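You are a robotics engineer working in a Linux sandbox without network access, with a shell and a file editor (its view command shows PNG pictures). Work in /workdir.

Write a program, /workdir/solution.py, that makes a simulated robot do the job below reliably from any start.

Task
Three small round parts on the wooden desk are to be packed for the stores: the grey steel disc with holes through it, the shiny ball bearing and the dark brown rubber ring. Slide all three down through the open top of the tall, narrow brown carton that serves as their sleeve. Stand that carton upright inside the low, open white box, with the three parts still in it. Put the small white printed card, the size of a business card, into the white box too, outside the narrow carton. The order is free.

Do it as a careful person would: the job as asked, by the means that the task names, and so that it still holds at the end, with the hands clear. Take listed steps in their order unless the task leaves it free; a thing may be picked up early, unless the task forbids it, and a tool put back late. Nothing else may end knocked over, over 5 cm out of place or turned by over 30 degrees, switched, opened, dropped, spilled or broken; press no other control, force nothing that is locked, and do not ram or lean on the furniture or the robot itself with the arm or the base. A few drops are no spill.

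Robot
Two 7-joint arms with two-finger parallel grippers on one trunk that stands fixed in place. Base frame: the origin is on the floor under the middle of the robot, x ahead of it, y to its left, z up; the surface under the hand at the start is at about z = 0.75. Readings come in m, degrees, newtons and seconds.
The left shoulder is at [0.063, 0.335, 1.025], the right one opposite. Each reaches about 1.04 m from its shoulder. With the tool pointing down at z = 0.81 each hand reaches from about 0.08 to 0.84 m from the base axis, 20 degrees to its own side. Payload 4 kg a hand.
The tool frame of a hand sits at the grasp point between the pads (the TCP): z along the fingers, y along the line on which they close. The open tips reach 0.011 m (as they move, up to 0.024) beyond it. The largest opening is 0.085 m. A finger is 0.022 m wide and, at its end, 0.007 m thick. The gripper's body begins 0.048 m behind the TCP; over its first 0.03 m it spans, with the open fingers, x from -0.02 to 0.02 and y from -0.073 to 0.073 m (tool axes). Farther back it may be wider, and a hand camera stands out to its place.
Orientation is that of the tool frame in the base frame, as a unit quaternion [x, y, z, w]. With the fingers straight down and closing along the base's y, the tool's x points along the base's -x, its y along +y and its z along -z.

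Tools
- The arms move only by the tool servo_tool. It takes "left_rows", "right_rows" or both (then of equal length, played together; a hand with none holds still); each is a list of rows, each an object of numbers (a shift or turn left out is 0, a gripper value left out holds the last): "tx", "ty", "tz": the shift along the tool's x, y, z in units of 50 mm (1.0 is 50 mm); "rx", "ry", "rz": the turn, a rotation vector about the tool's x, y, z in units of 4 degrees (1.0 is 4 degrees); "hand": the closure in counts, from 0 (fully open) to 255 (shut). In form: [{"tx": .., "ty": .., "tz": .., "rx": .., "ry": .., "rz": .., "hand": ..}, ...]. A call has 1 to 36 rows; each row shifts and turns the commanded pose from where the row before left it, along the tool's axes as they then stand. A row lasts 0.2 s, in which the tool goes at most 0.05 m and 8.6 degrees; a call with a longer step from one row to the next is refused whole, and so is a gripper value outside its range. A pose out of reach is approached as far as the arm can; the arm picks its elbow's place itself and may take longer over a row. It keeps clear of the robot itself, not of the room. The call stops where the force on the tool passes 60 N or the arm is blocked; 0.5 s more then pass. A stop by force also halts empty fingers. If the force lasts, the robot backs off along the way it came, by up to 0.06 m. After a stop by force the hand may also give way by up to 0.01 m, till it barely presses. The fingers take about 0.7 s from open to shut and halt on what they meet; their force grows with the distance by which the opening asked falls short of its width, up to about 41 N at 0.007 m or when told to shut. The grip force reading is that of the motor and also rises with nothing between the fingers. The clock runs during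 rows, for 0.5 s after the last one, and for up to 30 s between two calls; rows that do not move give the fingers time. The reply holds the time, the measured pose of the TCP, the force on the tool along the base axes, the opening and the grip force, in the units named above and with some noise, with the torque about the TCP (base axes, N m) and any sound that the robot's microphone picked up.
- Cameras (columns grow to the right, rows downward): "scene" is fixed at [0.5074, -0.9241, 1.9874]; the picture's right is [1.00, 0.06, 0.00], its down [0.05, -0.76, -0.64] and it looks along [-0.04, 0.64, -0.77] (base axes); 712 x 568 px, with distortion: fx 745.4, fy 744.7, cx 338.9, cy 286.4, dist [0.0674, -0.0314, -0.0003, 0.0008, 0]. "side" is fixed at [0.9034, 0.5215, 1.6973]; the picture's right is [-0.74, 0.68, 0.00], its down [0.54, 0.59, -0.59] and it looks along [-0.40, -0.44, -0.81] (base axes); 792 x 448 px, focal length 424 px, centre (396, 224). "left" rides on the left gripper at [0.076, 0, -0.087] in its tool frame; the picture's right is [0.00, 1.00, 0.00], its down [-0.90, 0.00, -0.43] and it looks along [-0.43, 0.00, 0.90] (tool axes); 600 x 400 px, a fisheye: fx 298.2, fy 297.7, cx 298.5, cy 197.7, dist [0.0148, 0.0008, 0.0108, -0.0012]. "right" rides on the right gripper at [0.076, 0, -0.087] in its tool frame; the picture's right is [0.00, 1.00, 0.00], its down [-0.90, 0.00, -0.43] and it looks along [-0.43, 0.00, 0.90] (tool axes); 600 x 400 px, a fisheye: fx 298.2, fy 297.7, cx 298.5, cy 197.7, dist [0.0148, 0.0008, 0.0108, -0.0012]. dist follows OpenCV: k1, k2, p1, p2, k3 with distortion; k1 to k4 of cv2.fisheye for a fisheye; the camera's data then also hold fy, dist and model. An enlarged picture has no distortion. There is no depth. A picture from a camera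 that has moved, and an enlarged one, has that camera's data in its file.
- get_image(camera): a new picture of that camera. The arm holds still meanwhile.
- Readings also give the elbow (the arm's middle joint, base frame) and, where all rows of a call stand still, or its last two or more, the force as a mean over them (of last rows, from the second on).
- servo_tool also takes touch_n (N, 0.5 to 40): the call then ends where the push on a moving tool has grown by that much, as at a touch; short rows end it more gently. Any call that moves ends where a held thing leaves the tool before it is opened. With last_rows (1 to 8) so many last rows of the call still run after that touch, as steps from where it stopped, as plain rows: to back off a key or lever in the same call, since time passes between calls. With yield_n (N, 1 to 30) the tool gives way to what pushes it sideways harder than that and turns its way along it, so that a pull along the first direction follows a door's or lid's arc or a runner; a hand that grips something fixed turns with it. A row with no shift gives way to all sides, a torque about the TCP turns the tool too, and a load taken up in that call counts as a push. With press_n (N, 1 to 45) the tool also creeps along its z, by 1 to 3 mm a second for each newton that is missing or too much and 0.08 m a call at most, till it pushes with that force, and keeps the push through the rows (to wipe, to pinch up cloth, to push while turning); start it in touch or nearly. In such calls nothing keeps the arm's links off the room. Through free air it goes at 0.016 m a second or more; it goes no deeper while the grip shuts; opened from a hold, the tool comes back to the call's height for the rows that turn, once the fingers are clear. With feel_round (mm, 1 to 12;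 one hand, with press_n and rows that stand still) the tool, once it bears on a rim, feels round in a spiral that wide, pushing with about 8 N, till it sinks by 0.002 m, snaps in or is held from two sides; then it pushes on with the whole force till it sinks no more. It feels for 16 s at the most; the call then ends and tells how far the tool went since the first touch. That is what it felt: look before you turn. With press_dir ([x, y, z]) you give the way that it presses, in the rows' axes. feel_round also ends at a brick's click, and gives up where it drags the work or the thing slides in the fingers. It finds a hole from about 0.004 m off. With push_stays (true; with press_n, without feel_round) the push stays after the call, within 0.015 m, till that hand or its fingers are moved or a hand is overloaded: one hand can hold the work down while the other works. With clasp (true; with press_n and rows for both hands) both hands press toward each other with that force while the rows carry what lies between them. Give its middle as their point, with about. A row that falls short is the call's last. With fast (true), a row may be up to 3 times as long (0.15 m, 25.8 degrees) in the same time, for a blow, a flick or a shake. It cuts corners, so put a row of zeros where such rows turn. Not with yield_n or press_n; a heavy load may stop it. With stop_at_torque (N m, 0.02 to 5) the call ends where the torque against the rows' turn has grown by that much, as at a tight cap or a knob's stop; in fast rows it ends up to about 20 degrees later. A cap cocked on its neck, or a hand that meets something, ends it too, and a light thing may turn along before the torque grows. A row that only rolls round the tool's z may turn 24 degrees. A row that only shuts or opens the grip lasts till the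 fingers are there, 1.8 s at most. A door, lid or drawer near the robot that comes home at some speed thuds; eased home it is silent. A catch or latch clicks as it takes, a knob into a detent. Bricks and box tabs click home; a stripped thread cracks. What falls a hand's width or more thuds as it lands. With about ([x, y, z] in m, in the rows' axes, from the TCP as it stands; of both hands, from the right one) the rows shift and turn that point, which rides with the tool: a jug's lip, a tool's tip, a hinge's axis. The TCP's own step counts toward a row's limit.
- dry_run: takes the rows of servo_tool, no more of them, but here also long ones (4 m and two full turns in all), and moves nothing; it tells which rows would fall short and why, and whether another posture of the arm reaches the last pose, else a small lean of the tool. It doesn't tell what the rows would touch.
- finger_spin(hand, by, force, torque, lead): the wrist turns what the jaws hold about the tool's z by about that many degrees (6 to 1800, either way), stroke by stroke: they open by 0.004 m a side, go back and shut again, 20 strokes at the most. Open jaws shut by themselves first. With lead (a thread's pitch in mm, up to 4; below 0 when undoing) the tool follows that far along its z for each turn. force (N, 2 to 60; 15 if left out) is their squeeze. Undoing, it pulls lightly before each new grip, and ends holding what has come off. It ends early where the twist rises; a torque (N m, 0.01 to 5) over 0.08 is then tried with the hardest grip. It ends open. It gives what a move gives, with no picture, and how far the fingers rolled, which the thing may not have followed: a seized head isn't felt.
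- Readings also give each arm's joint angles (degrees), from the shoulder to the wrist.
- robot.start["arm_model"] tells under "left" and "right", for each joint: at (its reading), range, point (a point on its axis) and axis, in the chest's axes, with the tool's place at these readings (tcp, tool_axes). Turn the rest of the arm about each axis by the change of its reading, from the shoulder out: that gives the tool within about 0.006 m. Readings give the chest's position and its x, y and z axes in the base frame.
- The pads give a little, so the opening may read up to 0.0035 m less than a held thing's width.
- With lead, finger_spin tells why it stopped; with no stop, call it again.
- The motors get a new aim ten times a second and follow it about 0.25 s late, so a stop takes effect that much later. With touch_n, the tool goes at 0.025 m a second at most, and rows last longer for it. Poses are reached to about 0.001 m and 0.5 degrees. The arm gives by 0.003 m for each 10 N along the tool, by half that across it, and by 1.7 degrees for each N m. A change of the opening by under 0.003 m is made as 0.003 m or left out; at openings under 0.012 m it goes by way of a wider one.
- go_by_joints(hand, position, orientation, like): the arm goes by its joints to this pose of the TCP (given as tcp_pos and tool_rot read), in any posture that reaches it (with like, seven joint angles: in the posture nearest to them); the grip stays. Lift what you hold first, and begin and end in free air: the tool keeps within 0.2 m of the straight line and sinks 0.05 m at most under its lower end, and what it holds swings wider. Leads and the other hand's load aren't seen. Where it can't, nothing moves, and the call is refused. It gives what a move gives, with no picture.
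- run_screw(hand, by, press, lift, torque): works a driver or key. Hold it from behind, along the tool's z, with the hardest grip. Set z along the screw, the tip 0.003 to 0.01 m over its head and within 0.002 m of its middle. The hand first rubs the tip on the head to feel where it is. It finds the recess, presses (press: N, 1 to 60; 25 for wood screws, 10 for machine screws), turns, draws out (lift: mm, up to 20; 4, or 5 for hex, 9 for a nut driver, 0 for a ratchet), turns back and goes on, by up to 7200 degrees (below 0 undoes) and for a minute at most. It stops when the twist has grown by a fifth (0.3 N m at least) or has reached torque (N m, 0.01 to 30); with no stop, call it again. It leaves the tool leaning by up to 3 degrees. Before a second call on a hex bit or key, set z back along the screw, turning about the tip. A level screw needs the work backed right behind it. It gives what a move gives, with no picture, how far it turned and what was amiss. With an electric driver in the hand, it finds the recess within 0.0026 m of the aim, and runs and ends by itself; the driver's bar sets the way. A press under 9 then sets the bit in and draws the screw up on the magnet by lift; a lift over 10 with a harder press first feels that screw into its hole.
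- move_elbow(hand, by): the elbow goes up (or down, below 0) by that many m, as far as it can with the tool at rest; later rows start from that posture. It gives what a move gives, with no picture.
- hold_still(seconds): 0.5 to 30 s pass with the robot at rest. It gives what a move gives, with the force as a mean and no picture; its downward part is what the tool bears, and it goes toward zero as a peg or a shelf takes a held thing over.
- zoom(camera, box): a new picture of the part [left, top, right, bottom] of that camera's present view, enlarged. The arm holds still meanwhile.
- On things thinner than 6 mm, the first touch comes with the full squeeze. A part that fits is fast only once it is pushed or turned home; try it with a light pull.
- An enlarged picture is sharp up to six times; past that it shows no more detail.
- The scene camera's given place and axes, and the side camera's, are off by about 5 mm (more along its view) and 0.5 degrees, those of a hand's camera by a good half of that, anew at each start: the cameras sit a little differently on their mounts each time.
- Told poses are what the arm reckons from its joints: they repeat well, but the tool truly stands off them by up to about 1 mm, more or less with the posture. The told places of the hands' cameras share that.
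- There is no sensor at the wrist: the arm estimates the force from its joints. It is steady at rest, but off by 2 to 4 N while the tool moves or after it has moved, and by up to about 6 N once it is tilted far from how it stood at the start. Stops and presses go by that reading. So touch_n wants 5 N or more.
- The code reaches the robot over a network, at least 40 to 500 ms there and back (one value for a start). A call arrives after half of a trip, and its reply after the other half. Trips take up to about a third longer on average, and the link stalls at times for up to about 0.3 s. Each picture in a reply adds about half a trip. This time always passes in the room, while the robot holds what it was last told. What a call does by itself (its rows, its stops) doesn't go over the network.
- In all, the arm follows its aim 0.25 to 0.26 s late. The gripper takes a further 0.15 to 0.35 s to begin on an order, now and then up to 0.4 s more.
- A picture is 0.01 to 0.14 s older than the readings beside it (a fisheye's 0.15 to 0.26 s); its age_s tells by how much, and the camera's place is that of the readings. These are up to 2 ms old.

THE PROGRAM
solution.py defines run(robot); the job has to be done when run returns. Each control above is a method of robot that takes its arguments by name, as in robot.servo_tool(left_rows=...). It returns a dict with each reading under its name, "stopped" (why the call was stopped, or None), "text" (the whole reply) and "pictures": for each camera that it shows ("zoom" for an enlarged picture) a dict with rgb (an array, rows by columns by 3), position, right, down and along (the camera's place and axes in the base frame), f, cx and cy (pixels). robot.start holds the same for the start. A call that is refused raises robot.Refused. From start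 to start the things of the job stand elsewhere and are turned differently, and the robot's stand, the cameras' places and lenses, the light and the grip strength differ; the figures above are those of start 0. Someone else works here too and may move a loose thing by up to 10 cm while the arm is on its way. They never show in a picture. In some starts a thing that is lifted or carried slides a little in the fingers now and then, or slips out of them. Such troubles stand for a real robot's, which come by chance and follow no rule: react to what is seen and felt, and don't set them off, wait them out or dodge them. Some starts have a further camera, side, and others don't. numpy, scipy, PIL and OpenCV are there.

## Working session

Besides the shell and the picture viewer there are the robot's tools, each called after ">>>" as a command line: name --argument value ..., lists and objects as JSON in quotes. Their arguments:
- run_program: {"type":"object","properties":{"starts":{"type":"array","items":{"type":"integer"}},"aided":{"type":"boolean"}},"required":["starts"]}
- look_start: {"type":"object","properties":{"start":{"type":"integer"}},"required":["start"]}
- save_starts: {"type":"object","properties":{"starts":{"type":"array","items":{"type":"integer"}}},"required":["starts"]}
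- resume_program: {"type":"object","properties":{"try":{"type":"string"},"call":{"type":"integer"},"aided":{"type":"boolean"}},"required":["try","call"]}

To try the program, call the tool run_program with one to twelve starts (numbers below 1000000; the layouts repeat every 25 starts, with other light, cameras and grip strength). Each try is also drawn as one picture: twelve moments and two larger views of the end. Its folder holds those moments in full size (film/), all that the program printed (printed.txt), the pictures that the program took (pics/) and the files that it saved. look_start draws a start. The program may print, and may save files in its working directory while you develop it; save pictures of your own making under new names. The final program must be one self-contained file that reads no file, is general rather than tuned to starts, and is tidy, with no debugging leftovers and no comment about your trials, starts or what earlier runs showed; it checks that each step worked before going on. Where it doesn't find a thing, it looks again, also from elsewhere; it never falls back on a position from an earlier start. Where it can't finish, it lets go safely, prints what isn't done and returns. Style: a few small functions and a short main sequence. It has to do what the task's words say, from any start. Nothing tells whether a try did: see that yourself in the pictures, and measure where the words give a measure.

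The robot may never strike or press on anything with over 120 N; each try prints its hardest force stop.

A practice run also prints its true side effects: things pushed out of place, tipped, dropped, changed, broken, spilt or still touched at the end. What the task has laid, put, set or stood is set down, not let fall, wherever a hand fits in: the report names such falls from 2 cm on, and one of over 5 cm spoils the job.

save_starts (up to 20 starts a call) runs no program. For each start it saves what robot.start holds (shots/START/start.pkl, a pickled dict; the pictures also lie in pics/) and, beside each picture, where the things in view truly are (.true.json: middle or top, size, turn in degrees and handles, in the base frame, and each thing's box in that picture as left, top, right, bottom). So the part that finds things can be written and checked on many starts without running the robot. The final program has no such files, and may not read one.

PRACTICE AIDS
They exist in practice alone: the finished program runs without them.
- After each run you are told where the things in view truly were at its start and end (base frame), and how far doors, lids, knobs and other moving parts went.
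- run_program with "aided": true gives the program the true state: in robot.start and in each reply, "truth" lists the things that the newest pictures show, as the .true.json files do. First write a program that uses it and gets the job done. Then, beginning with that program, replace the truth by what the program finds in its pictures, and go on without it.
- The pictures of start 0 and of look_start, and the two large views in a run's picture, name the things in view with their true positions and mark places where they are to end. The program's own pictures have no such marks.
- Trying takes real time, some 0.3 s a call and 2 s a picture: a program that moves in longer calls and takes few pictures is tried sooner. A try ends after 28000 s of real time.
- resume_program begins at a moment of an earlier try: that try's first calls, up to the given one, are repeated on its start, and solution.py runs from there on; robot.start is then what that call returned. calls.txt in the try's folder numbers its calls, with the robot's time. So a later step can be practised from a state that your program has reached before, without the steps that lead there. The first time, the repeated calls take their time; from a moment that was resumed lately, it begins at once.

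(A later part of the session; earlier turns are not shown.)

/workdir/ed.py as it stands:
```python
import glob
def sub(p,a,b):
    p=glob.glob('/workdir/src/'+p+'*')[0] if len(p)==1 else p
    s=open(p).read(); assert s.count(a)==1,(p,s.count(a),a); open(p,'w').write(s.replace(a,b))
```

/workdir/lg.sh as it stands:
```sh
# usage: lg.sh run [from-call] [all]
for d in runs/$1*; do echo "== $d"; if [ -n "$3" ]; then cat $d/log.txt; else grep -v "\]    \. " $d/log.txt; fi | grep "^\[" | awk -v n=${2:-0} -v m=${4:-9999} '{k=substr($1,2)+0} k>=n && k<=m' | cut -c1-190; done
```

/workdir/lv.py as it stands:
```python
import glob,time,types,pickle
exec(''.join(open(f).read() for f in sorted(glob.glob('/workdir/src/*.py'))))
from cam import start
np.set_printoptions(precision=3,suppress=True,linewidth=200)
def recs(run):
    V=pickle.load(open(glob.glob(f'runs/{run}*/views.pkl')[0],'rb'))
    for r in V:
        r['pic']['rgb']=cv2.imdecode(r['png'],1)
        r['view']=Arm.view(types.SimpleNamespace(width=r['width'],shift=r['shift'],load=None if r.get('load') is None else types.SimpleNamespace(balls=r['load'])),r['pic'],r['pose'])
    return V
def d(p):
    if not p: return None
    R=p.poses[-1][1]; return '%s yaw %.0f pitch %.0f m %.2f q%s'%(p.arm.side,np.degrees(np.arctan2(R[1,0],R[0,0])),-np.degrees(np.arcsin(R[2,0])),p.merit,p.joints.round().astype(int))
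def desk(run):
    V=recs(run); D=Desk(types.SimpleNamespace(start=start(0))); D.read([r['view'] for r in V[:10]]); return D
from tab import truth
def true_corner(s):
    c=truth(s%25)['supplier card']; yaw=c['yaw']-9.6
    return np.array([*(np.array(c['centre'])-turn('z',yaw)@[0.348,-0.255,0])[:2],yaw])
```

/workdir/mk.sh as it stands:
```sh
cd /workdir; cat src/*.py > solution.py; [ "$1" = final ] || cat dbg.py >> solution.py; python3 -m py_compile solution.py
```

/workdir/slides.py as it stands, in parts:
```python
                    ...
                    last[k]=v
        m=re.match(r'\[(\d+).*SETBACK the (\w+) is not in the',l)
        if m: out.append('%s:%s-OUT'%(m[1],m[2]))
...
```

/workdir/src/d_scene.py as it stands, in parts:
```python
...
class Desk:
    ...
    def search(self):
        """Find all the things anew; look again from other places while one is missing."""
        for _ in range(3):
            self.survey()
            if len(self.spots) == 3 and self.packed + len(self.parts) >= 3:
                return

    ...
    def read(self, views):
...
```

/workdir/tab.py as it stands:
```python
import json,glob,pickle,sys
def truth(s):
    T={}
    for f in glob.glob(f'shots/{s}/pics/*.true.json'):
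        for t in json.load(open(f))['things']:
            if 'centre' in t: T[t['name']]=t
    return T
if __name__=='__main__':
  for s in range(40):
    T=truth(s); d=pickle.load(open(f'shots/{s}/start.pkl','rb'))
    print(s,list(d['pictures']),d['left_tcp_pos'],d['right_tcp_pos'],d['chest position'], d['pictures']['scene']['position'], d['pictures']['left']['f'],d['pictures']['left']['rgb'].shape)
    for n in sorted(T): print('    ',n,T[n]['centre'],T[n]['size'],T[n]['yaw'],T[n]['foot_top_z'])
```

```bash
cd /workdir && bash lg.sh 030_start1010 41 a 50;  bash lg.sh 030_start1010 160 a 175; for f in runs/02[3-9]*/log.txt runs/030*/log.txt; do grep -H "SETBACK" $f | cut -c1-140; done | sed 's/.*SETBACK//' | sort | uniq -c | sort -rn
```

```text
== runs/030_start1010
[41 80s] FIND near part 1 [  0.764   0.002 119.186]err seal [0.2 0.7]
[42 82s]    . servo left 2 [0.7627, 0.005, 0.8019] f [0.1, 2.3, -1.1] w 0.0644 0.1 q [  20   68    0   39  -15   59 -134] 
[43 84s]    . servo left 7 [0.7627, 0.0051, 0.7761] f [-0.4, 2.6, -0.8] w 0.0644 0.1 q [  20   70    0   40  -16   56 -133] 
[44 85s]    . servo left 1 [0.763, 0.005, 0.7784] f [-2.4, 1.8, 0.8] w 0.0249 20.8 q [  20   69    0   40  -16   56 -133] 
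[45 86s]    . servo left 4 [0.7621, 0.0032, 0.8317] f [0.7, 0.5, -2.3] w 0.0249 20.5 q [  20   66    1   37  -15   62 -134] 
[45 86s]       TRUTH oil seal [0.765, -0.001, 0.808] yaw 136.0 tilt 1  in left tool [ 3.3  0.4 24. ]
[45 86s] > insert_part
[45 86s] LOWWAY part []
[46 89s]    . servo left 11 [0.6615, 0.0403, 1.1193] f [-2.7, -0.1, -1.1] w 0.0249 20.3 q [  21   41    3   36  -15   88 -140] 
[46 89s]       TRUTH oil seal [0.664, 0.036, 1.095] yaw 136.0 tilt 1  in left tool [ 3.6  0.  24.5]
[46 89s] REFUSED go_by_joints it found no way there; nothing moved [ 68.  46.  12.  37.  32.  98. -88.]
[47 92s]    . go_by left 0 [0.5666, -0.0182, 1.1203] f [1.3, 1.0, -1.4] w 0.0249 20.4 q [  45   40   11   38    6   95 -112] 
[47 92s]       TRUTH oil seal [0.573, -0.012, 1.098] yaw 98.0 tilt 32  in left tool [ 3.9 -0.2 23.7]
[48 93s]    . go_by left 0 [0.5368, -0.0593, 1.1126] f [-1.2, 0.8, 1.2] w 0.0168 0.1 q [ 54  44  12  33  16 101 -99] thud, thud
[48 93s] HEARD thud, thud
[48 93s] STOPPED stopped (left hand): the held thing left the tool; the commanded pose is now the measured one
[48 93s]       TRUTH narrow carton [0.546, -0.038, 0.835] yaw -157.0 tilt 1 
[48 93s]       TRUTH oil seal [0.548, -0.046, 0.762] yaw -81.0 tilt 172 
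[48 93s] SETBACK the part is not in the left hand
[48 93s] > survey
[49 100s]    . go_by left 0 [0.3502, 0.6501, 1.15] f [0.9, -0.5, -0.5] w 0.0165 0.0 q [-50   9   0  78  -4  84  21] 
[49 100s]       TRUTH oil seal [0.548, -0.047, 0.759] yaw -82.0 tilt 180 
[50 103s]    . go_by left 0 [0.4275, 0.3254, 1.1206] f [1.2, 1.5, -0.8] w 0.0165 0.1 q [  1 -12   0 109   1  56  -1] 
== runs/030_start1010
[160 276s]    . servo left 4 [0.4833, -0.2006, 0.8313] f [-1.9, 1.7, -3.0] w 0.0397 27.2 q [  51   50    8   74  -24   41 -136] 
[160 276s]       TRUTH ball bearing [0.484, -0.204, 0.811] yaw -50.0 tilt 0  in left tool [ 3.7 -0.1 20.3]
[160 276s] > insert_part
[160 276s] LOWWAY part 0.251
[161 278s]    . servo left 6 [0.4835, -0.2007, 0.9999] f [-0.5, -0.3, -3.1] w 0.0397 26.9 q [  53   41   12   60  -20   64 -143] 
[161 278s]       TRUTH ball bearing [0.484, -0.204, 0.979] yaw -50.0 tilt 0  in left tool [ 4.  -0.3 20.8]
[162 282s]    . servo left 17 [0.5791, -0.1539, 0.9998] f [-1.7, 0.1, 0.6] w 0.0397 27.1 q [ 66  55  22  41  21  77 -81] 
[162 282s]       TRUTH ball bearing [0.594, -0.148, 0.987] yaw -113.0 tilt 60  in left tool [ 4.   0.6 20.1]
[164 282s] FIND carton 1 [ 0.544 -0.039 23.887] 0.94 err rton [ 0.5 -0.9] 0.9
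[165 285s]    . servo left 7 [0.5288, -0.046, 0.9799] f [-1.7, 1.0, -0.3] w 0.0397 27.1 q [ 72  39  26  80  27  58 -90] 
[165 285s]       TRUTH ball bearing [0.544, -0.04, 0.967] yaw -113.0 tilt 60  in left tool [ 4.2  0.7 20.4]
[166 287s]    . servo left 8 [0.5295, -0.0458, 0.9501] f [-0.3, -0.9, 2.1] w 0.0397 26.7 q [ 73  41  26  82  28  54 -93] 
[166 287s]       TRUTH ball bearing [0.544, -0.039, 0.937] yaw -119.0 tilt 60  in left tool [ 3.8 -0.4 20.3]
[167 288s]    . servo left 1 [0.5294, -0.0458, 0.9503] f [-0.3, -0.9, 2.9] w 0.0516 0.1 q [ 73  41  26  82  28  54 -93] thud
[167 288s] HEARD thud
[167 288s]       TRUTH narrow carton [0.587, -0.079, 0.835] yaw -148.0 tilt 0 
[167 288s]       TRUTH ball bearing [0.593, -0.087, 0.777] yaw -125.0 tilt 34 
[167 288s]       TRUTH oil seal [0.592, -0.087, 0.758] yaw -73.0 tilt 180 
[168 290s]    . servo left 4 [0.5286, -0.0458, 0.9905] f [0.4, 1.5, -1.6] w 0.0516 0.1 q [ 72  38  26  79  27  59 -89] 
[169 291s]    . servo left 5 [0.5288, -0.0456, 1.1192] f [-0.7, 0.4, 0.2] w 0.0516 0.1 q [ 70  33  25  62  26  76 -78] 
[170 293s]    . go_by left 0 [0.4856, -0.0514, 1.1205] f [1.0, 0.0, 1.1] w 0.0516 0.1 q [ 57  33   0  54  28  91 -85] 
[171 294s]    . servo left 1 [0.4856, -0.0515, 1.1205] f [0.8, 0.0, 1.0] w 0.0853 0.0 q [ 57  33   0  54  28  91 -85] 
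[172 296s]    . servo left 5 [0.4852, -0.0524, 0.9778] f [1.1, 1.9, 0.9] w 0.0853 0.2 q [ 57  37   1  74  29  70 -97] 
[174 297s] FIND carton 1 
[174 297s] SETBACK the carton is not where it was expected
[175 298s]    . servo left 5 [0.4856, -0.052, 1.12] f [0.6, 0.2, 2.1] w 0.0853 0.1 q [ 57  33   1  54  27  91 -85] 
[175 298s] > survey
     41  no safe way was found for the next move
     37  the right hand is not free
     10  INJ part
     10  INJ card
      7  INJ carton
      4  INJ handover
      3  the part is not in the left hand
      3  the card is not in the right hand
      2  the carton is not where it was expected
      2  the carton is not in the left hand
      2  the card is not where it was expected
      1  the part is not in the right hand
      1  the desk's corner is not in sight
      1  the carton came down on something
      1  the card is not in the left hand
      1  the box is not where it was expected
      1  a part is not where it was expected
```

```bash
cd /workdir && cat > t31.py <<'E'
import glob,re,numpy as np,json
J=[]
for f in sorted(glob.glob('runs/*/log.txt')):
    L=open(f).read().split('\n'); last=None; cur=None; order=[]; phase=None; c=None; n=0
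    for i,l in enumerate(L):
        m=re.search(r'> (\w+)',l)
        if m: phase=m.group(1)
        m=re.search(r'FIND near part 1 .*err (....)',l)
        if m: cur=m.group(1).strip()
        m=re.search(r'FIND carton \d+ \[\s*(\S+)\s+(\S+)',l)
        if m: c=np.array([float(m.group(1)),float(m.group(2))])
        if 'HEARD thud' in l and phase=='insert_part' and cur: order.append(cur); k=l.split()[0]
        m=re.search(r'TRUTH narrow carton (\[.*?\]) yaw \S+ tilt (\d+)',l)
        if m and phase=='insert_part' and c is not None:
            p=np.array(json.loads(m.group(1))); J.append((round(float(np.linalg.norm(p[:2]-c)),3),int(m.group(2)),f[5:-8],tuple(order)))
        if 'SETBACK the part is not in' in l: print(f[5:-8],cur,l[:60])
J.sort(reverse=True); print(len(J)); [print(j) for j in J[:16]]
E
python3 t31.py; grep -h LOWWAY runs/02[3489]*/log.txt runs/030*/log.txt | awk '{print $4, ($5=="[]")}' | sort | uniq -c
```

```text
019_start80 seal [44 77s] SETBACK the part is not in the right hand
022_start76 ring [53 100s] SETBACK the part is not in the left hand
022_start77 die [92 159s] SETBACK the part is not in the left hand
024_start95 seal [46 114s] SETBACK the part is not in the left hand
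026_start110 seal [106 247s] SETBACK the part is not in the left hand
026_start111 seal [124 250s] SETBACK the part is not in the right hand
030_start1010 seal [48 93s] SETBACK the part is not in the left hand
123
(0.059, 0, '030_start1010', ('seal', 'ring'))
(0.047, 0, '024_start100', ('ring',))
(0.047, 0, '015_start65', ('ring', 'die'))
(0.043, 0, '023_start76', ('die',))
(0.041, 0, '030_start1016', ('seal', 'die'))
(0.04, 0, '023_start92', ('die',))
(0.039, 0, '023_start89', ('die',))
(0.039, 0, '015_start64', ('die',))
(0.038, 0, '028_start118', ('die',))
(0.038, 0, '019_start76', ('die',))
(0.038, 0, '015_start52', ('die',))
(0.037, 0, '028_start114', ('die',))
(0.036, 0, '028_start117', ('die',))
(0.036, 0, '019_start81', ('die',))
(0.036, 0, '015_start67', ('die',))
(0.035, 0, '014_start52', ('die',))
     89 card 0
     11 card 1
      1 carton 0
    111 part 0
     32 part 1
```

```bash
cd /workdir && cat t15.py; python3 t15.py 030_start1003 1; grep -h "FIND part" runs/01[5-9]*/log.txt runs/02*/log.txt runs/030*/log.txt | python3 -c "
import sys,re,numpy as np
T=[];F=[]
for l in sys.stdin:
    for s in l.split('FIND part')[1].split('|'):
        m=re.search(r'\] (\d\.\d\d) err .... \[\s*(\S+)\s+(\S+)\s*\]',s)
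        if m:
            (T if np.hypot(float(m.group(2)),float(m.group(3)))<25 else F).append(float(m.group(1)))
print(len(T),np.sort(T)[:15]); print(sorted(F))
"
```

```text
from lv import *
import sys
run=sys.argv[1]; k=int(sys.argv[2]) if len(sys.argv)>2 else 0
V=[r for r in recs(run) if 'survey' in r['stack'] and 'peer_into_box' not in r['stack']][10*k:10*k+10]; views=[r['view'] for r in V]
wood=bare_wood(views); c=find(OUTLINES['corner'],views,ndimage.binary_dilation(wood,iterations=25))[0]; print(c,true_corner(int(run.split('start')[1])))
local=to_local(c,AREA); top=(local[...,0]>0)&(local[...,1]<0)
reg=top&ndimage.binary_closing(wood|~top,iterations=30)
for r in candidates(OUTLINES['part'],views,reg,12): print(np.round(r,3),*refine(OUTLINES['part'],views,r))
im=np.exp(np.nanmedian([v.at(AREA+DESK*UP) for v in views],0))-15
im=np.nan_to_num(im).astype(np.uint8)[...,::-1].copy()
im2=im.copy(); im2[~wood]//=2; im2[~reg]=(120,0,0)
cv2.imwrite('v/a.jpg',np.concatenate([im[::-1,::-1],im2[::-1,::-1]],1))
[0.424 0.511 3.587] [0.415 0.514 4.4  ]
[ 0.904 -0.446  0.   ] [ 0.901 -0.446  0.   ] 0.4379262736840494
[0.766 0.302 0.   ] [0.765 0.302 0.   ] 0.22836499454517703
[0.954 0.074 0.   ] [0.952 0.076 0.   ] 0.15837877170061762
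[ 0.962 -0.316  0.   ] [ 0.959 -0.314  0.   ] 0.13046680244219688
[0.778 0.254 0.   ] [0.778 0.252 0.   ] 0.21344115111156783
[0.8   0.258 0.   ] [0.801 0.257 0.   ] 0.19600103474900574
[0.788 0.308 0.   ] [0.788 0.307 0.   ] 0.20001290948377337
[0.868 0.208 0.   ] [0.868 0.207 0.   ] 0.2793810130376282
[ 0.624 -0.152  0.   ] [ 0.623 -0.15   0.   ] 0.23449427605621218
[ 0.6   -0.244  0.   ] [ 0.597 -0.246  0.   ] 0.2755891581108245
[0.888 0.022 0.   ] [0.888 0.024 0.   ] 0.1687518311963455
[ 0.748 -0.182  0.   ] [ 0.747 -0.177  0.   ] 0.21183933374877903
317 [0.44 0.53 0.56 0.57 0.62 0.62 0.62 0.62 0.63 0.64 0.64 0.65 0.65 0.66
 0.66]
[0.42, 0.44]/workdir/t15.py:9: RuntimeWarning: All-NaN slice encountered
  im=np.exp(np.nanmedian([v.at(AREA+DESK*UP) for v in views],0))-15
```

View /workdir/v/a.jpg

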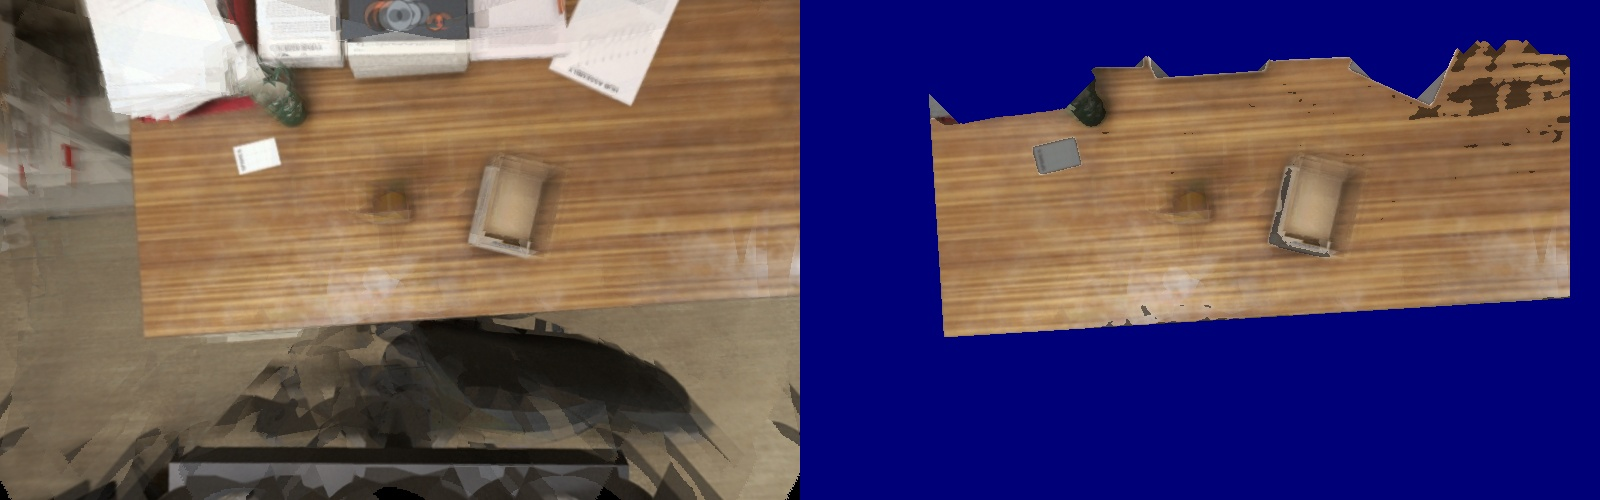

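```bash
cd /workdir && python3 - <<'E'
from ed import sub
sub('h','"the three parts are not all in the carton"','"not all three parts were put into the carton"')
E
bash mk.sh final; tail -5 solution.py; wc -l solution.py; grep -n "truth\|pickle\|open(" solution.py; cp solution.py final_v2.py
```

```text
        except (Setback, robot.Refused) as trouble:
            print("Looking again:", trouble)
            clear_hands(desk)
    clear_hands(desk)
    print("Not done: " + "; ".join(undone(desk)) if undone(desk) else "Done.")
1237 solution.py
```

>>> run_program --starts '[2012,2013,2014,2015,2016,2017,2018,2019,2020,2021,2022,2023]'

```text
start 2012: the program ran to its end; ended at 631 s after 291 calls; force stops 0; side effects: none; picture: runs/031_start2012/film.png
truly, at the start (base frame, m): threading die middle [0.417, 0.162, 0.757], turned 127.0 degrees; narrow carton middle [0.542, 0.225, 0.835], turned 177.0 degrees; ball bearing middle [0.555, -0.098, 0.756], turned 73.0 degrees; oil seal middle [0.677, -0.04, 0.754], turned -85.0 degrees; small white box top [0.521, -0.26, 0.754], turned -155.0 degrees; supplier card middle [0.707, 0.289, 0.75], turned 8.0 degrees; small white box middle [0.521, -0.26, 0.785], turned -155.0 degrees
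truly, at the end (base frame, m): threading die middle [0.514, -0.22, 0.794], turned -48.0 degrees; narrow carton middle [0.506, -0.227, 0.839], turned 115.0 degrees; ball bearing middle [0.502, -0.233, 0.78], turned 34.0 degrees; oil seal middle [0.5, -0.23, 0.762], turned 40.0 degrees; small white box top [0.521, -0.26, 0.754], turned -155.0 degrees; supplier card middle [0.529, -0.294, 0.754], turned -64.0 degrees; small white box middle [0.521, -0.26, 0.785], turned -155.0 degrees
truly, parts that move: desk chair seat turns from -170 (shut) to 170 (open) degrees: -0 at the start, -0 to -0 on the way, -0 at the end; far pedestal top drawer slides from 0 (shut) to 400 (open) mm: 20 at the start, 20 to 20 on the way, 20 at the end
Done.

start 2013: the program ran to its end; ended at 597 s after 303 calls; force stops 0; side effects: none; picture: runs/031_start2013/film.png
truly, at the start (base frame, m): threading die middle [0.448, -0.02, 0.757], turned 123.0 degrees; narrow carton middle [0.532, 0.055, 0.835], turned -25.0 degrees; ball bearing middle [0.703, -0.113, 0.756], turned 32.0 degrees; oil seal middle [0.595, 0.226, 0.754], turned 2.0 degrees; small white box top [0.515, -0.283, 0.754], turned 171.0 degrees; supplier card middle [0.698, 0.297, 0.75], turned 12.0 degrees; small white box middle [0.515, -0.283, 0.785], turned 171.0 degrees
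truly, at the end (base frame, m): threading die middle [0.51, -0.317, 0.787], turned -129.0 degrees; narrow carton middle [0.509, -0.315, 0.839], turned -99.0 degrees; ball bearing middle [0.51, -0.316, 0.764], turned 62.0 degrees; oil seal middle [0.502, -0.304, 0.792], turned -139.0 degrees; small white box top [0.515, -0.283, 0.754], turned 171.0 degrees; supplier card middle [0.513, -0.246, 0.754], turned 80.0 degrees; small white box middle [0.515, -0.283, 0.785], turned 171.0 degrees
truly, parts that move: desk chair seat turns from -170 (shut) to 170 (open) degrees: -0 at the start, -0 to -0 on the way, -0 at the end; far pedestal top drawer slides from 0 (shut) to 400 (open) mm: 20 at the start, 20 to 20 on the way, 20 at the end
Done.

start 2014: the program ran to its end; ended at 531 s after 266 calls; force stops 0; side effects: none; picture: runs/031_start2014/film.png
truly, at the start (base frame, m): threading die middle [0.588, 0.088, 0.757], turned 46.0 degrees; narrow carton middle [0.693, -0.011, 0.835], turned -93.0 degrees; ball bearing middle [0.728, -0.2, 0.756], turned -44.0 degrees; oil seal middle [0.596, -0.128, 0.754], turned 116.0 degrees; small white box top [0.67, -0.398, 0.754], turned -69.0 degrees; supplier card middle [0.794, 0.232, 0.75], turned 11.0 degrees; small white box middle [0.67, -0.398, 0.785], turned -69.0 degrees
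truly, at the end (base frame, m): threading die middle [0.64, -0.397, 0.776], turned 110.0 degrees; narrow carton middle [0.638, -0.411, 0.839], turned -159.0 degrees; ball bearing middle [0.648, -0.434, 0.777], turned -159.0 degrees; oil seal middle [0.619, -0.408, 0.779], turned -69.0 degrees; small white box top [0.669, -0.398, 0.754], turned -69.0 degrees; supplier card middle [0.699, -0.378, 0.754], turned 22.0 degrees; small white box middle [0.669, -0.398, 0.785], turned -69.0 degrees
truly, parts that move: far pedestal top drawer slides from 0 (shut) to 400 (open) mm: 20 at the start, 20 to 20 on the way, 20 at the end; desk chair seat turns from -170 (shut) to 170 (open) degrees: -0 at the start, -0 to -0 on the way, -0 at the end
Done.

start 2015: the program ran to its end; ended at 577 s after 274 calls; force stops 0; side effects: none; picture: runs/031_start2015/film.png
truly, at the start (base frame, m): threading die middle [0.511, 0.153, 0.757], turned 48.0 degrees; narrow carton middle [0.643, 0.068, 0.835], turned -125.0 degrees; ball bearing middle [0.53, 0.017, 0.756], turned 43.0 degrees; oil seal middle [0.674, -0.053, 0.754], turned 43.0 degrees; small white box top [0.535, -0.276, 0.754], turned -2.0 degrees; supplier card middle [0.774, 0.223, 0.75], turned 7.0 degrees; small white box middle [0.535, -0.276, 0.785], turned -2.0 degrees
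truly, at the end (base frame, m): threading die middle [0.521, -0.322, 0.777], turned -2.0 degrees; narrow carton middle [0.533, -0.31, 0.839], turned -92.0 degrees; ball bearing middle [0.54, -0.3, 0.777], turned -172.0 degrees; oil seal middle [0.544, -0.31, 0.802], turned 104.0 degrees; small white box top [0.535, -0.276, 0.754], turned -2.0 degrees; supplier card middle [0.533, -0.241, 0.754], turned 88.0 degrees; small white box middle [0.535, -0.276, 0.785], turned -2.0 degrees
truly, parts that move: far pedestal top drawer slides from 0 (shut) to 400 (open) mm: 20 at the start, 20 to 20 on the way, 20 at the end; far pedestal middle drawer slides from 0 (shut) to 400 (open) mm: 0 at the start, 0 to 0 on the way, 0 at the end; desk chair seat turns from -170 (shut) to 170 (open) degrees: -0 at the start, -0 to -0 on the way, -0 at the end
Done.

start 2016: the program ran to its end; ended at 328 s after 185 calls; force stops 0; side effects: small carton tipped; picture: runs/031_start2016/film.png
truly, at the start (base frame, m): threading die middle [0.471, 0.126, 0.757], turned 40.0 degrees; narrow carton middle [0.633, 0.056, 0.835], turned 76.0 degrees; ball bearing middle [0.56, -0.04, 0.756], turned 164.0 degrees; oil seal middle [0.586, -0.262, 0.754], turned 43.0 degrees; small white box top [0.432, -0.129, 0.754], turned -176.0 degrees; supplier card middle [0.743, 0.235, 0.75], turned 6.0 degrees; small white box middle [0.432, -0.129, 0.785], turned -176.0 degrees
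truly, at the end (base frame, m): threading die middle [0.471, 0.126, 0.757], turned 40.0 degrees; narrow carton middle [0.667, 0.169, 0.776], turned 74.0 degrees; ball bearing middle [0.656, 0.109, 0.76], turned 82.0 degrees; oil seal middle [0.646, 0.123, 0.769], turned 39.0 degrees; small white box top [0.432, -0.129, 0.754], turned -176.0 degrees; supplier card middle [0.743, 0.243, 0.75], turned 7.0 degrees; small white box middle [0.432, -0.129, 0.785], turned -176.0 degrees
truly, parts that move: desk chair seat turns from -170 (shut) to 170 (open) degrees: -0 at the start, -0 to -0 on the way, -0 at the end; far pedestal top drawer slides from 0 (shut) to 400 (open) mm: 20 at the start, 20 to 20 on the way, 20 at the end
Looking again: the carton is not where it was expected
Not done: not all three parts were put into the carton; the card is not in the white box; the carton does not stand in the white box

start 2017: the program ran to its end; ended at 554 s after 281 calls; force stops 0; side effects: none; picture: runs/031_start2017/film.png
truly, at the start (base frame, m): threading die middle [0.628, 0.099, 0.757], turned 71.0 degrees; narrow carton middle [0.779, 0.057, 0.835], turned -10.0 degrees; ball bearing middle [0.462, 0.127, 0.756], turned -171.0 degrees; oil seal middle [0.737, 0.14, 0.754], turned 174.0 degrees; small white box top [0.58, -0.133, 0.754], turned -142.0 degrees; supplier card middle [0.75, 0.269, 0.75], turned 15.0 degrees; small white box middle [0.58, -0.133, 0.785], turned -142.0 degrees
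truly, at the end (base frame, m): threading die middle [0.551, -0.113, 0.777], turned 34.0 degrees; narrow carton middle [0.562, -0.108, 0.839], turned -52.0 degrees; ball bearing middle [0.575, -0.107, 0.807], turned -129.0 degrees; oil seal middle [0.564, -0.096, 0.812], turned 44.0 degrees; small white box top [0.58, -0.133, 0.754], turned -142.0 degrees; supplier card middle [0.594, -0.168, 0.754], turned -53.0 degrees; small white box middle [0.58, -0.133, 0.785], turned -142.0 degrees
truly, parts that move: far pedestal top drawer slides from 0 (shut) to 400 (open) mm: 20 at the start, 20 to 20 on the way, 20 at the end; desk chair seat turns from -170 (shut) to 170 (open) degrees: -0 at the start, -0 to -0 on the way, -0 at the end
Done.

start 2018: the program ran to its end; ended at 558 s after 277 calls; force stops 0; side effects: none; picture: runs/031_start2018/film.png
truly, at the start (base frame, m): threading die middle [0.494, 0.053, 0.757], turned 74.0 degrees; narrow carton middle [0.712, 0.075, 0.835], turned 126.0 degrees; ball bearing middle [0.531, -0.013, 0.756], turned 113.0 degrees; oil seal middle [0.759, -0.168, 0.754], turned -27.0 degrees; small white box top [0.503, -0.177, 0.754], turned 4.0 degrees; supplier card middle [0.765, 0.186, 0.75], turned 6.0 degrees; small white box middle [0.503, -0.177, 0.785], turned 4.0 degrees
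truly, at the end (base frame, m): threading die middle [0.506, -0.197, 0.776], turned 4.0 degrees; narrow carton middle [0.505, -0.209, 0.839], turned 94.0 degrees; ball bearing middle [0.495, -0.222, 0.778], turned 4.0 degrees; oil seal middle [0.498, -0.215, 0.813], turned 174.0 degrees; small white box top [0.503, -0.177, 0.754], turned 4.0 degrees; supplier card middle [0.492, -0.14, 0.754], turned 94.0 degrees; small white box middle [0.503, -0.177, 0.785], turned 4.0 degrees
truly, parts that move: far pedestal top drawer slides from 0 (shut) to 400 (open) mm: 20 at the start, 20 to 20 on the way, 20 at the end; desk chair seat turns from -170 (shut) to 170 (open) degrees: -0 at the start, -0 to -0 on the way, -0 at the end
Done.

start 2019: the program ran to its end; ended at 892 s after 505 calls; force stops 0; side effects: none; picture: runs/031_start2019/film.png
truly, at the start (base frame, m): threading die middle [0.679, 0.004, 0.757], turned 72.0 degrees; narrow carton middle [0.796, 0.038, 0.835], turned -120.0 degrees; ball bearing middle [0.566, -0.061, 0.756], turned -131.0 degrees; oil seal middle [0.806, -0.113, 0.754], turned -12.0 degrees; small white box top [0.601, -0.239, 0.754], turned -26.0 degrees; supplier card middle [0.776, 0.263, 0.75], turned 10.0 degrees; small white box middle [0.601, -0.239, 0.785], turned -26.0 degrees
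truly, at the end (base frame, m): threading die middle [0.624, -0.21, 0.777], turned -19.0 degrees; narrow carton middle [0.613, -0.211, 0.839], turned -116.0 degrees; ball bearing middle [0.598, -0.22, 0.777], turned 153.0 degrees; oil seal middle [0.614, -0.211, 0.809], turned -75.0 degrees; small white box top [0.601, -0.239, 0.754], turned -26.0 degrees; supplier card middle [0.623, -0.173, 0.781], turned -116.0 degrees; small white box middle [0.601, -0.239, 0.785], turned -26.0 degrees
truly, parts that move: desk chair seat turns from -170 (shut) to 170 (open) degrees: -0 at the start, -0 to -0 on the way, -0 at the end; far pedestal top drawer slides from 0 (shut) to 400 (open) mm: 20 at the start, 20 to 20 on the way, 20 at the end; far pedestal middle drawer slides from 0 (shut) to 400 (open) mm: 0 at the start, 0 to 0 on the way, 0 at the end
Looking again: the card is not in the right hand
Not done: the card is not in the white box

start 2020: the program ran to its end; ended at 510 s after 266 calls; force stops 0; side effects: none; picture: runs/031_start2020/film.png
truly, at the start (base frame, m): threading die middle [0.463, 0.003, 0.757], turned 128.0 degrees; narrow carton middle [0.567, -0.072, 0.835], turned -163.0 degrees; ball bearing middle [0.702, -0.174, 0.756], turned 12.0 degrees; oil seal middle [0.58, 0.048, 0.754], turned -158.0 degrees; small white box top [0.573, -0.362, 0.754], turned -44.0 degrees; supplier card middle [0.672, 0.143, 0.75], turned 14.0 degrees; small white box middle [0.573, -0.362, 0.785], turned -44.0 degrees
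truly, at the end (base frame, m): threading die middle [0.54, -0.388, 0.788], turned 125.0 degrees; narrow carton middle [0.55, -0.384, 0.839], turned -134.0 degrees; ball bearing middle [0.563, -0.386, 0.8], turned -94.0 degrees; oil seal middle [0.548, -0.382, 0.772], turned 124.0 degrees; small white box top [0.574, -0.362, 0.754], turned -44.0 degrees; supplier card middle [0.594, -0.327, 0.754], turned 47.0 degrees; small white box middle [0.574, -0.362, 0.785], turned -44.0 degrees
truly, parts that move: far pedestal top drawer slides from 0 (shut) to 400 (open) mm: 20 at the start, 20 to 20 on the way, 20 at the end; desk chair seat turns from -170 (shut) to 170 (open) degrees: -0 at the start, -0 to -0 on the way, -0 at the end
Done.

start 2021: the program ran to its end; ended at 1366 s after 681 calls; force stops 0; side effects: none; picture: runs/031_start2021/film.png
truly, at the start (base frame, m): threading die middle [0.591, 0.064, 0.757], turned -113.0 degrees; narrow carton middle [0.473, 0.16, 0.835], turned -179.0 degrees; ball bearing middle [0.696, 0.093, 0.756], turned -131.0 degrees; oil seal middle [0.715, -0.242, 0.754], turned -83.0 degrees; small white box top [0.554, -0.198, 0.754], turned -89.0 degrees; supplier card middle [0.725, 0.236, 0.75], turned 12.0 degrees; small white box middle [0.554, -0.198, 0.785], turned -89.0 degrees
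truly, at the end (base frame, m): threading die middle [0.591, 0.064, 0.757], turned -113.0 degrees; narrow carton middle [0.473, 0.16, 0.835], turned -179.0 degrees; ball bearing middle [0.696, 0.093, 0.756], turned -131.0 degrees; oil seal middle [0.715, -0.242, 0.754], turned -83.0 degrees; small white box top [0.554, -0.198, 0.754], turned -89.0 degrees; supplier card middle [0.725, 0.236, 0.75], turned 12.0 degrees; small white box middle [0.554, -0.198, 0.785], turned -89.0 degrees
Looking again: no hand can carry the carton to where it has to go
Looking again: no hand can carry the carton to where it has to go
Looking again: no hand can carry the carton to where it has to go
Looking again: no hand can carry the carton to where it has to go
Looking again: no hand can carry the carton to where it has to go
Looking again: no hand can carry the carton to where it has to go
Looking again: no hand can carry the carton to where it has to go
Looking again: no hand can carry the carton to where it has to go
Looking again: no hand can carry the carton to where it has to go
Looking again: no hand can carry the carton to where it has to go
Looking again: no hand can carry the carton to where it has to go
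Looking again: no hand can carry the carton to where it has to go
Looking again: no hand can carry the carton to where it has to go
Looking again: no hand can carry the carton to where it has to go
Looking again: no hand can carry the carton to where it has to go
Looking again: no hand can carry the carton to where it has to go
Looking again: no hand can carry the carton to where it has to go
Looking again: no hand can carry the carton to where it has to go
Looking again: no hand can carry the carton to where it has to go
Looking again: no hand can carry the carton to where it has to go
Not done: not all three parts were put into the carton; the card is not in the white box; the carton does not stand in the white box

start 2022: the program ran to its end; ended at 699 s after 341 calls; force stops 0; side effects: none; picture: runs/031_start2022/film.png
truly, at the start (base frame, m): threading die middle [0.751, -0.031, 0.757], turned 173.0 degrees; narrow carton middle [0.624, 0.088, 0.835], turned -99.0 degrees; ball bearing middle [0.712, 0.05, 0.756], turned -171.0 degrees; oil seal middle [0.72, 0.181, 0.754], turned -176.0 degrees; small white box top [0.632, -0.333, 0.754], turned -79.0 degrees; supplier card middle [0.785, 0.26, 0.75], turned 11.0 degrees; small white box middle [0.632, -0.333, 0.785], turned -79.0 degrees
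truly, at the end (base frame, m): threading die middle [0.597, -0.349, 0.776], turned 101.0 degrees; narrow carton middle [0.598, -0.337, 0.839], turned -168.0 degrees; ball bearing middle [0.6, -0.347, 0.802], turned -28.0 degrees; oil seal middle [0.595, -0.323, 0.78], turned 156.0 degrees; small white box top [0.632, -0.333, 0.754], turned -79.0 degrees; supplier card middle [0.667, -0.317, 0.754], turned 11.0 degrees; small white box middle [0.632, -0.333, 0.785], turned -79.0 degrees
truly, parts that move: desk chair seat turns from -170 (shut) to 170 (open) degrees: -0 at the start, -0 to -0 on the way, -0 at the end; far pedestal top drawer slides from 0 (shut) to 400 (open) mm: 20 at the start, 20 to 20 on the way, 20 at the end
Done.

start 2023: the program ran to its end; ended at 492 s after 259 calls; force stops 0; side effects: none; picture: runs/031_start2023/film.png
truly, at the start (base frame, m): threading die middle [0.488, 0.02, 0.757], turned -88.0 degrees; narrow carton middle [0.651, 0.156, 0.835], turned -167.0 degrees; ball bearing middle [0.488, 0.137, 0.756], turned 63.0 degrees; oil seal middle [0.766, 0.082, 0.754], turned 83.0 degrees; small white box top [0.512, -0.088, 0.754], turned 84.0 degrees; supplier card middle [0.74, 0.274, 0.75], turned 11.0 degrees; small white box middle [0.512, -0.088, 0.785], turned 84.0 degrees
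truly, at the end (base frame, m): threading die middle [0.487, -0.071, 0.81], turned -163.0 degrees; narrow carton middle [0.481, -0.083, 0.839], turned 173.0 degrees; ball bearing middle [0.468, -0.07, 0.777], turned -95.0 degrees; oil seal middle [0.479, -0.096, 0.779], turned -154.0 degrees; small white box top [0.512, -0.088, 0.754], turned 84.0 degrees; supplier card middle [0.545, -0.098, 0.754], turned -6.0 degrees; small white box middle [0.512, -0.088, 0.785], turned 84.0 degrees
truly, parts that move: far pedestal top drawer slides from 0 (shut) to 400 (open) mm: 20 at the start, 20 to 20 on the way, 20 at the end; desk chair seat turns from -170 (shut) to 170 (open) degrees: -0 at the start, -0 to -0 on the way, -0 at the end
Done.
```

```bash
cd /workdir; ls runs/031_start2016 runs/031_start2016/film; ls runs/031_start2016/pics | head -60; cat sim.py lv.py mk.sh ed.py
```

```text
runs/031_start2016:
calls.txt
film
film.png
pics
printed.txt
solution.py

runs/031_start2016/film:
00_0s.png
01_21s.png
02_39s.png
03_79s.png
04_96s.png
05_122s.png
06_140s.png
07_168s.png
08_200s.png
09_244s.png
10_287s.png
11_328s.png
000_left.json
000_left.png
000_right.json
000_right.png
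000_scene.json
000_scene.png
000_side.json
000_side.png
008_left.json
008_left.png
012_left.json
012_left.png
016_left.json
016_left.png
019_left.json
019_left.png
023_left.json
023_left.png
029_right.json
029_right.png
033_right.json
033_right.png
036_right.json
036_right.png
040_right.json
040_right.png
043_right.json
043_right.png
049_right.json
049_right.png
060_right.json
060_right.png
072_right.json
072_right.png
080_right.json
080_right.png
090_right.json
090_right.png
102_right.json
102_right.png
109_left.json
109_left.png
112_left.json
112_left.png
116_left.json
116_left.png
119_left.json
119_left.png
122_left.json
122_left.png
128_right.json
128_right.png
131_right.json
131_right.png
135_right.json
135_right.png
138_right.json
138_right.png
141_right.json
141_right.png
# planner-only dry simulation on true layouts, optionally with one thing displaced
import sys
from lv import *
import lv
G=lv.__dict__
D0=desk('012_start54'); C0=true_corner(54)
class Ref(Exception): pass
def simulate(s,seed=None,verbose=False):
    T=truth(s); W={n:np.array([*T[n]['centre'][:2],T[n]['yaw']]) for n in ('narrow carton','small white box','supplier card','threading die','ball bearing','oil seal')}
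    D=Desk(types.SimpleNamespace(start=start(s),Refused=Ref)); D.corner=true_corner(s); log=[]
    D.room=ndimage.map_coordinates(D0.room,np.moveaxis((to_room(C0,to_local(D.corner,AREA))-AREA[0,0])/CELL,-1,0)[:2],order=1,mode='nearest')
    rad=dict(zip(W,(.04,.085,.045,.022,.022,.022)))
    if seed is not None:
        rng=np.random.default_rng(seed*100+s)
        while 1:
            n=rng.choice(list(W)) if seed<10 else 'supplier card'; p=W[n]+turn('z',rng.uniform(0,360))@[rng.uniform(.04,.1),0,0]+[0,0,rng.uniform(-20,20)]
            if all(apart(p,W[m])>rad[n]+rad[m]+.01 for m in W if m!=n) and to_local(D.corner,p)[0]>rad[n] and D.clutter_gaps(p[None]*[1,1,0])[0]>rad[n]*(1 if seed<10 else .3): W[n]=p; log.append('moved '+n[-6:]); break
    if seed and seed>=20:
        D.spots={'carton':W['narrow carton'],'box':W['small white box']}
        while 1:
            p=np.array([*to_room(D.corner,[rng.uniform(.03,.42),-rng.uniform(.02,1.0),0])[:2],rng.uniform(0,180)])
            c=to_room(p,np.array(list(product(np.linspace(-.5,.5,5),np.linspace(-.5,.5,5),[0])))*CARD)
            if D.gaps(c).min()>0 and D.bare_room(p)[0]>0.02 and p[1]>W['small white box'][1]-.05 and D.gaps(c).min()<0.07: W['supplier card']=p; break
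    D.spots=dict(zip(('carton','box','card'),W.values())); D.parts=list(W.values())[3:]
    if seed and seed>=20: D.parts=[]
    def steer(a,pose,*x,**k):
        f=a.postures(through([a.aim,pose]))
        if f is None: log.append('UNREACH')
        else:
            i=np.abs(f[0][0]-a.joints).max(1).argmin(); a.joints=f[0][-1,i]
        a.aim=a.pose=pose; a.parked=False
    def swing(a,pose,j,*x):
        if a.load: log.append('swing-'+a.load.name)
        a.aim=a.pose=pose; a.joints=j; a.parked=False
    def grip(a,w): a.width=max(w,.001); a.squeeze=10
    Arm.steer=steer; Arm.swing=swing; Arm.grip=grip; Arm.look=lambda a:None; Arm.play=lambda *a,**k:None
    Desk.peer_into_box=lambda d:d.spots.update(card=np.array([*d.right.aim[0][:2],0])*0.2+0.8*d.spots['box'])
    G['confirm']=lambda n,v,e,**k:e; G['confirm_part']=lambda v,e:e; G['comb']=lambda *a:(0,0); G['refine']=lambda *a:(0,1); G['find']=lambda *a:[]
    sc=G.setdefault('sc0',G['shift_carton']); G['shift_carton']=lambda d,*a:(log.append('shift%d'%len(d.parts)),sc(d,*a))
    ps=G.setdefault('ps0',G['slide_card']); G['slide_card']=lambda d,*a:(log.append('s'),ps(d,*a))
    pp=G.setdefault('pp0',G['pick_part']); G['pick_part']=lambda d,p:(log.append('%s%.0f'%(p.arm.side[0],-np.degrees(np.arcsin(p.poses[0][1][2,0])))),pp(d,p))
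    pc=G.setdefault('pc0',G['pick_carton']); G['pick_carton']=lambda d,p,g:(log.append('c%d%s'%(g[1],'nopeek' if apart(p.poses[3][0],p.poses[4][0])<.01 and apart(p.poses[4][0],d.spots['box'])<.06 else '')),pc(d,p,g))[1]
    b0=G.setdefault('b0',Desk.begin)
    def begin(d,p,*a,**k):
        if p and d.clearance(through(p.poses),a[0] if a else p.arm.width)[1]<0: log.append('clutter%.0f'%(1000*d.clearance(through(p.poses),a[0] if a else p.arm.width)[1]))
        return b0(d,p,*a,**k)
    Desk.begin=begin; t=time.time()
    try: [f(D) for f in G['open_steps'](D)]
    except Setback as e:
        import traceback; log.append('FAIL %s %s'%([f.name for f in traceback.extract_tb(e.__traceback__)][2:],e)); log.append(str(D.spots)+str(D.parts))
    print(s,seed,'%.0fs'%(time.time()-t),*log,flush=True); return D
if __name__=='__main__':
    for seed in sys.argv[1:]:
        for s in range(25): simulate(s,None if seed=='n' else int(seed))
import glob,time,types,pickle
exec(''.join(open(f).read() for f in sorted(glob.glob('/workdir/src/*.py'))))
from cam import start
np.set_printoptions(precision=3,suppress=True,linewidth=200)
def recs(run):
    V=pickle.load(open(glob.glob(f'runs/{run}*/views.pkl')[0],'rb'))
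    for r in V:
        r['pic']['rgb']=cv2.imdecode(r['png'],1)
        r['view']=Arm.view(types.SimpleNamespace(width=r['width'],shift=r['shift'],load=None if r.get('load') is None else types.SimpleNamespace(balls=r['load'])),r['pic'],r['pose'])
    return V
def d(p):
    if not p: return None
    R=p.poses[-1][1]; return '%s yaw %.0f pitch %.0f m %.2f q%s'%(p.arm.side,np.degrees(np.arctan2(R[1,0],R[0,0])),-np.degrees(np.arcsin(R[2,0])),p.merit,p.joints.round().astype(int))
def desk(run):
    V=recs(run); D=Desk(types.SimpleNamespace(start=start(0))); D.read([r['view'] for r in V[:10]]); return D
from tab import truth
def true_corner(s):
    c=truth(s%25)['supplier card']; yaw=c['yaw']-9.6
    return np.array([*(np.array(c['centre'])-turn('z',yaw)@[0.348,-0.255,0])[:2],yaw])
cd /workdir; cat src/*.py > solution.py; [ "$1" = final ] || cat dbg.py >> solution.py; python3 -m py_compile solution.py
import glob
def sub(p,a,b):
    p=glob.glob('/workdir/src/'+p+'*')[0] if len(p)==1 else p
    s=open(p).read(); assert s.count(a)==1,(p,s.count(a),a); open(p,'w').write(s.replace(a,b))
```

View /workdir/runs/031_start2016/film.png

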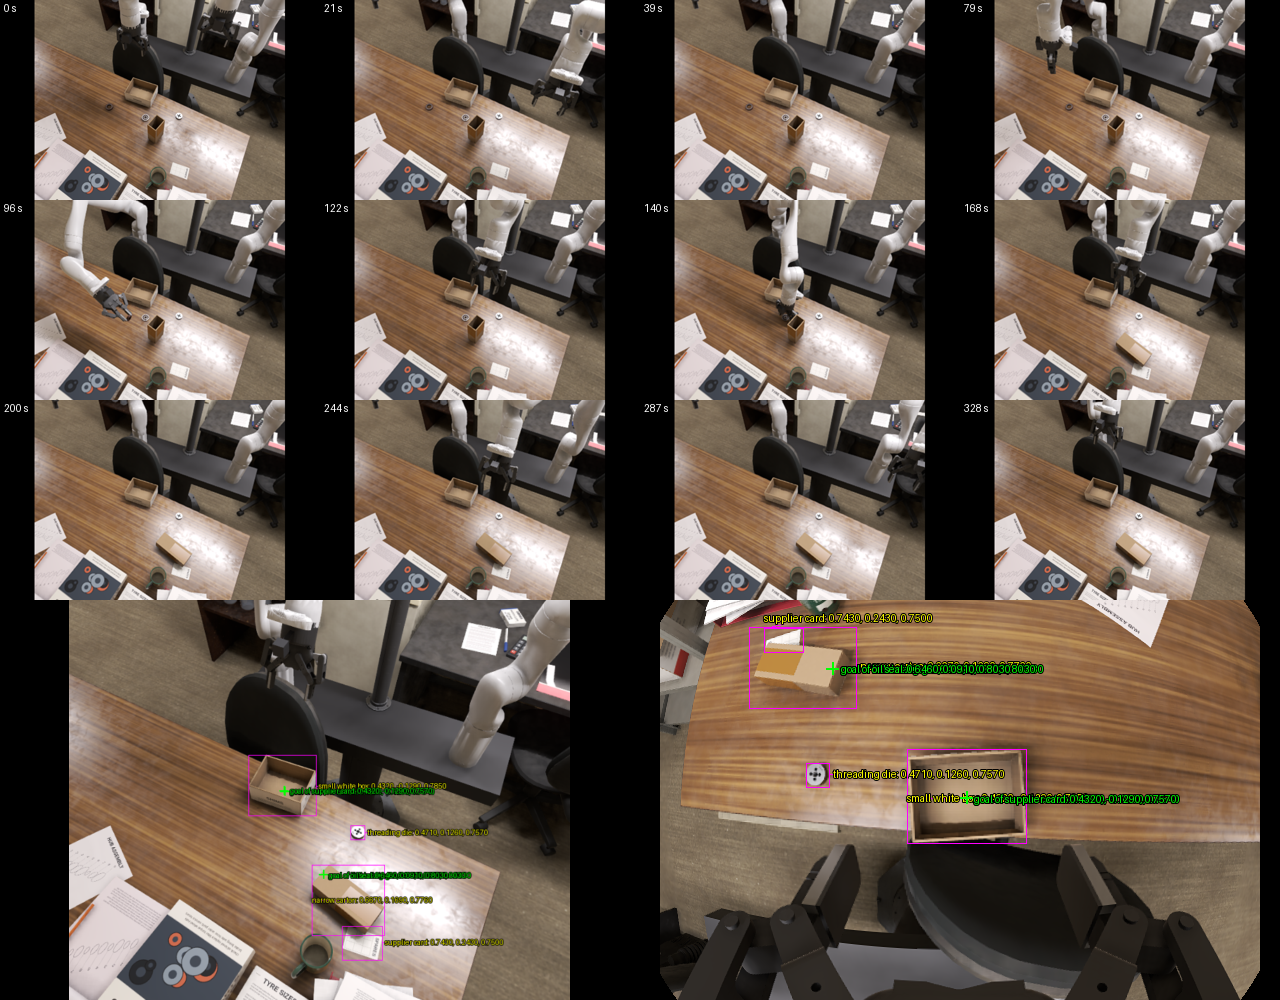

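```bash
cd /workdir && cat > t32.py <<'E'
import glob,re,numpy as np,json,collections
R=[]
for f in sorted(glob.glob('runs/*/log.txt')):
    if int(f[5:8])<12: continue
    L=open(f).read().split('\n'); cur=None; order=[]; phase=None; c=None; tilt=None; rec=None
    for i,l in enumerate(L):
        m=re.search(r'> (\w+)',l)
        if m: phase=m.group(1); rec=None
        m=re.search(r'FIND near part 1 .*err (....)',l)
        if m: cur=m.group(1).strip(); tilt=None
        m=re.search(r'TRUTH (oil seal|ball bearing|threading die).* tilt (\d+)  in (left|right) tool',l)
        if m and rec is None: tilt=int(m.group(2))
        m=re.search(r'FIND carton 1 \[\s*(\S+)\s+(\S+)',l)
        if m and rec is None: c=np.array([float(m.group(1)),float(m.group(2))])
        if 'HEARD thud' in l and phase=='insert_part' and cur and tilt and rec is None and 'STOPPED' not in L[i+1]:
            rec=[cur,tilt,tuple(order),0.0,0,f[5:-8]]; R.append(rec); order.append(cur)
        m=re.search(r'TRUTH narrow carton (\[.*?\]) yaw \S+ tilt (\d+)',l)
        if m and rec:
            p=np.array(json.loads(m.group(1))); rec[3]=max(rec[3],round(float(np.linalg.norm(p[:2]-c)),3)); rec[4]=max(rec[4],int(m.group(2)))
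G=collections.defaultdict(list)
for r in R: G[(r[0],int(round(r[1],-1)), 'steel in' if set(r[2])-{'seal'} else 'seal in' if r[2] else 'empty')].append(r)
for k in sorted(G): 
    v=np.array([r[3] for r in G[k]])*1000; print(k,len(v),'mean %.0f max %.0f'%(v.mean(),v.max()),'tiltmax',max(r[4] for r in G[k]))
E
python3 t32.py
```

```text
('die', 50, 'seal in') 1 mean 0 max 0 tiltmax 0
('die', 60, 'empty') 1 mean 0 max 0 tiltmax 0
('die', 60, 'seal in') 6 mean 3 max 8 tiltmax 0
('die', 60, 'steel in') 14 mean 3 max 12 tiltmax 0
('die', 70, 'empty') 11 mean 9 max 38 tiltmax 0
('die', 70, 'seal in') 4 mean 10 max 21 tiltmax 0
('die', 70, 'steel in') 12 mean 10 max 47 tiltmax 0
('die', 80, 'empty') 23 mean 33 max 43 tiltmax 0
('die', 80, 'seal in') 4 mean 12 max 41 tiltmax 0
('die', 80, 'steel in') 7 mean 11 max 34 tiltmax 0
('ring', 60, 'empty') 4 mean 31 max 59 tiltmax 0
('ring', 60, 'seal in') 5 mean 4 max 9 tiltmax 0
('ring', 60, 'steel in') 11 mean 3 max 11 tiltmax 0
('ring', 70, 'empty') 12 mean 5 max 47 tiltmax 0
('ring', 70, 'steel in') 9 mean 2 max 5 tiltmax 0
('ring', 80, 'empty') 9 mean 10 max 19 tiltmax 0
('ring', 80, 'seal in') 7 mean 3 max 6 tiltmax 0
('ring', 80, 'steel in') 19 mean 4 max 13 tiltmax 0
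('seal', 60, 'empty') 3 mean 3 max 6 tiltmax 0
('seal', 60, 'steel in') 9 mean 0 max 0 tiltmax 0
('seal', 70, 'empty') 9 mean 2 max 11 tiltmax 0
('seal', 70, 'steel in') 8 mean 0 max 0 tiltmax 0
('seal', 80, 'empty') 14 mean 1 max 5 tiltmax 0
('seal', 80, 'steel in') 36 mean 0 max 0 tiltmax 0
('seal', 100, 'empty') 1 mean 0 max 0 tiltmax 0
```

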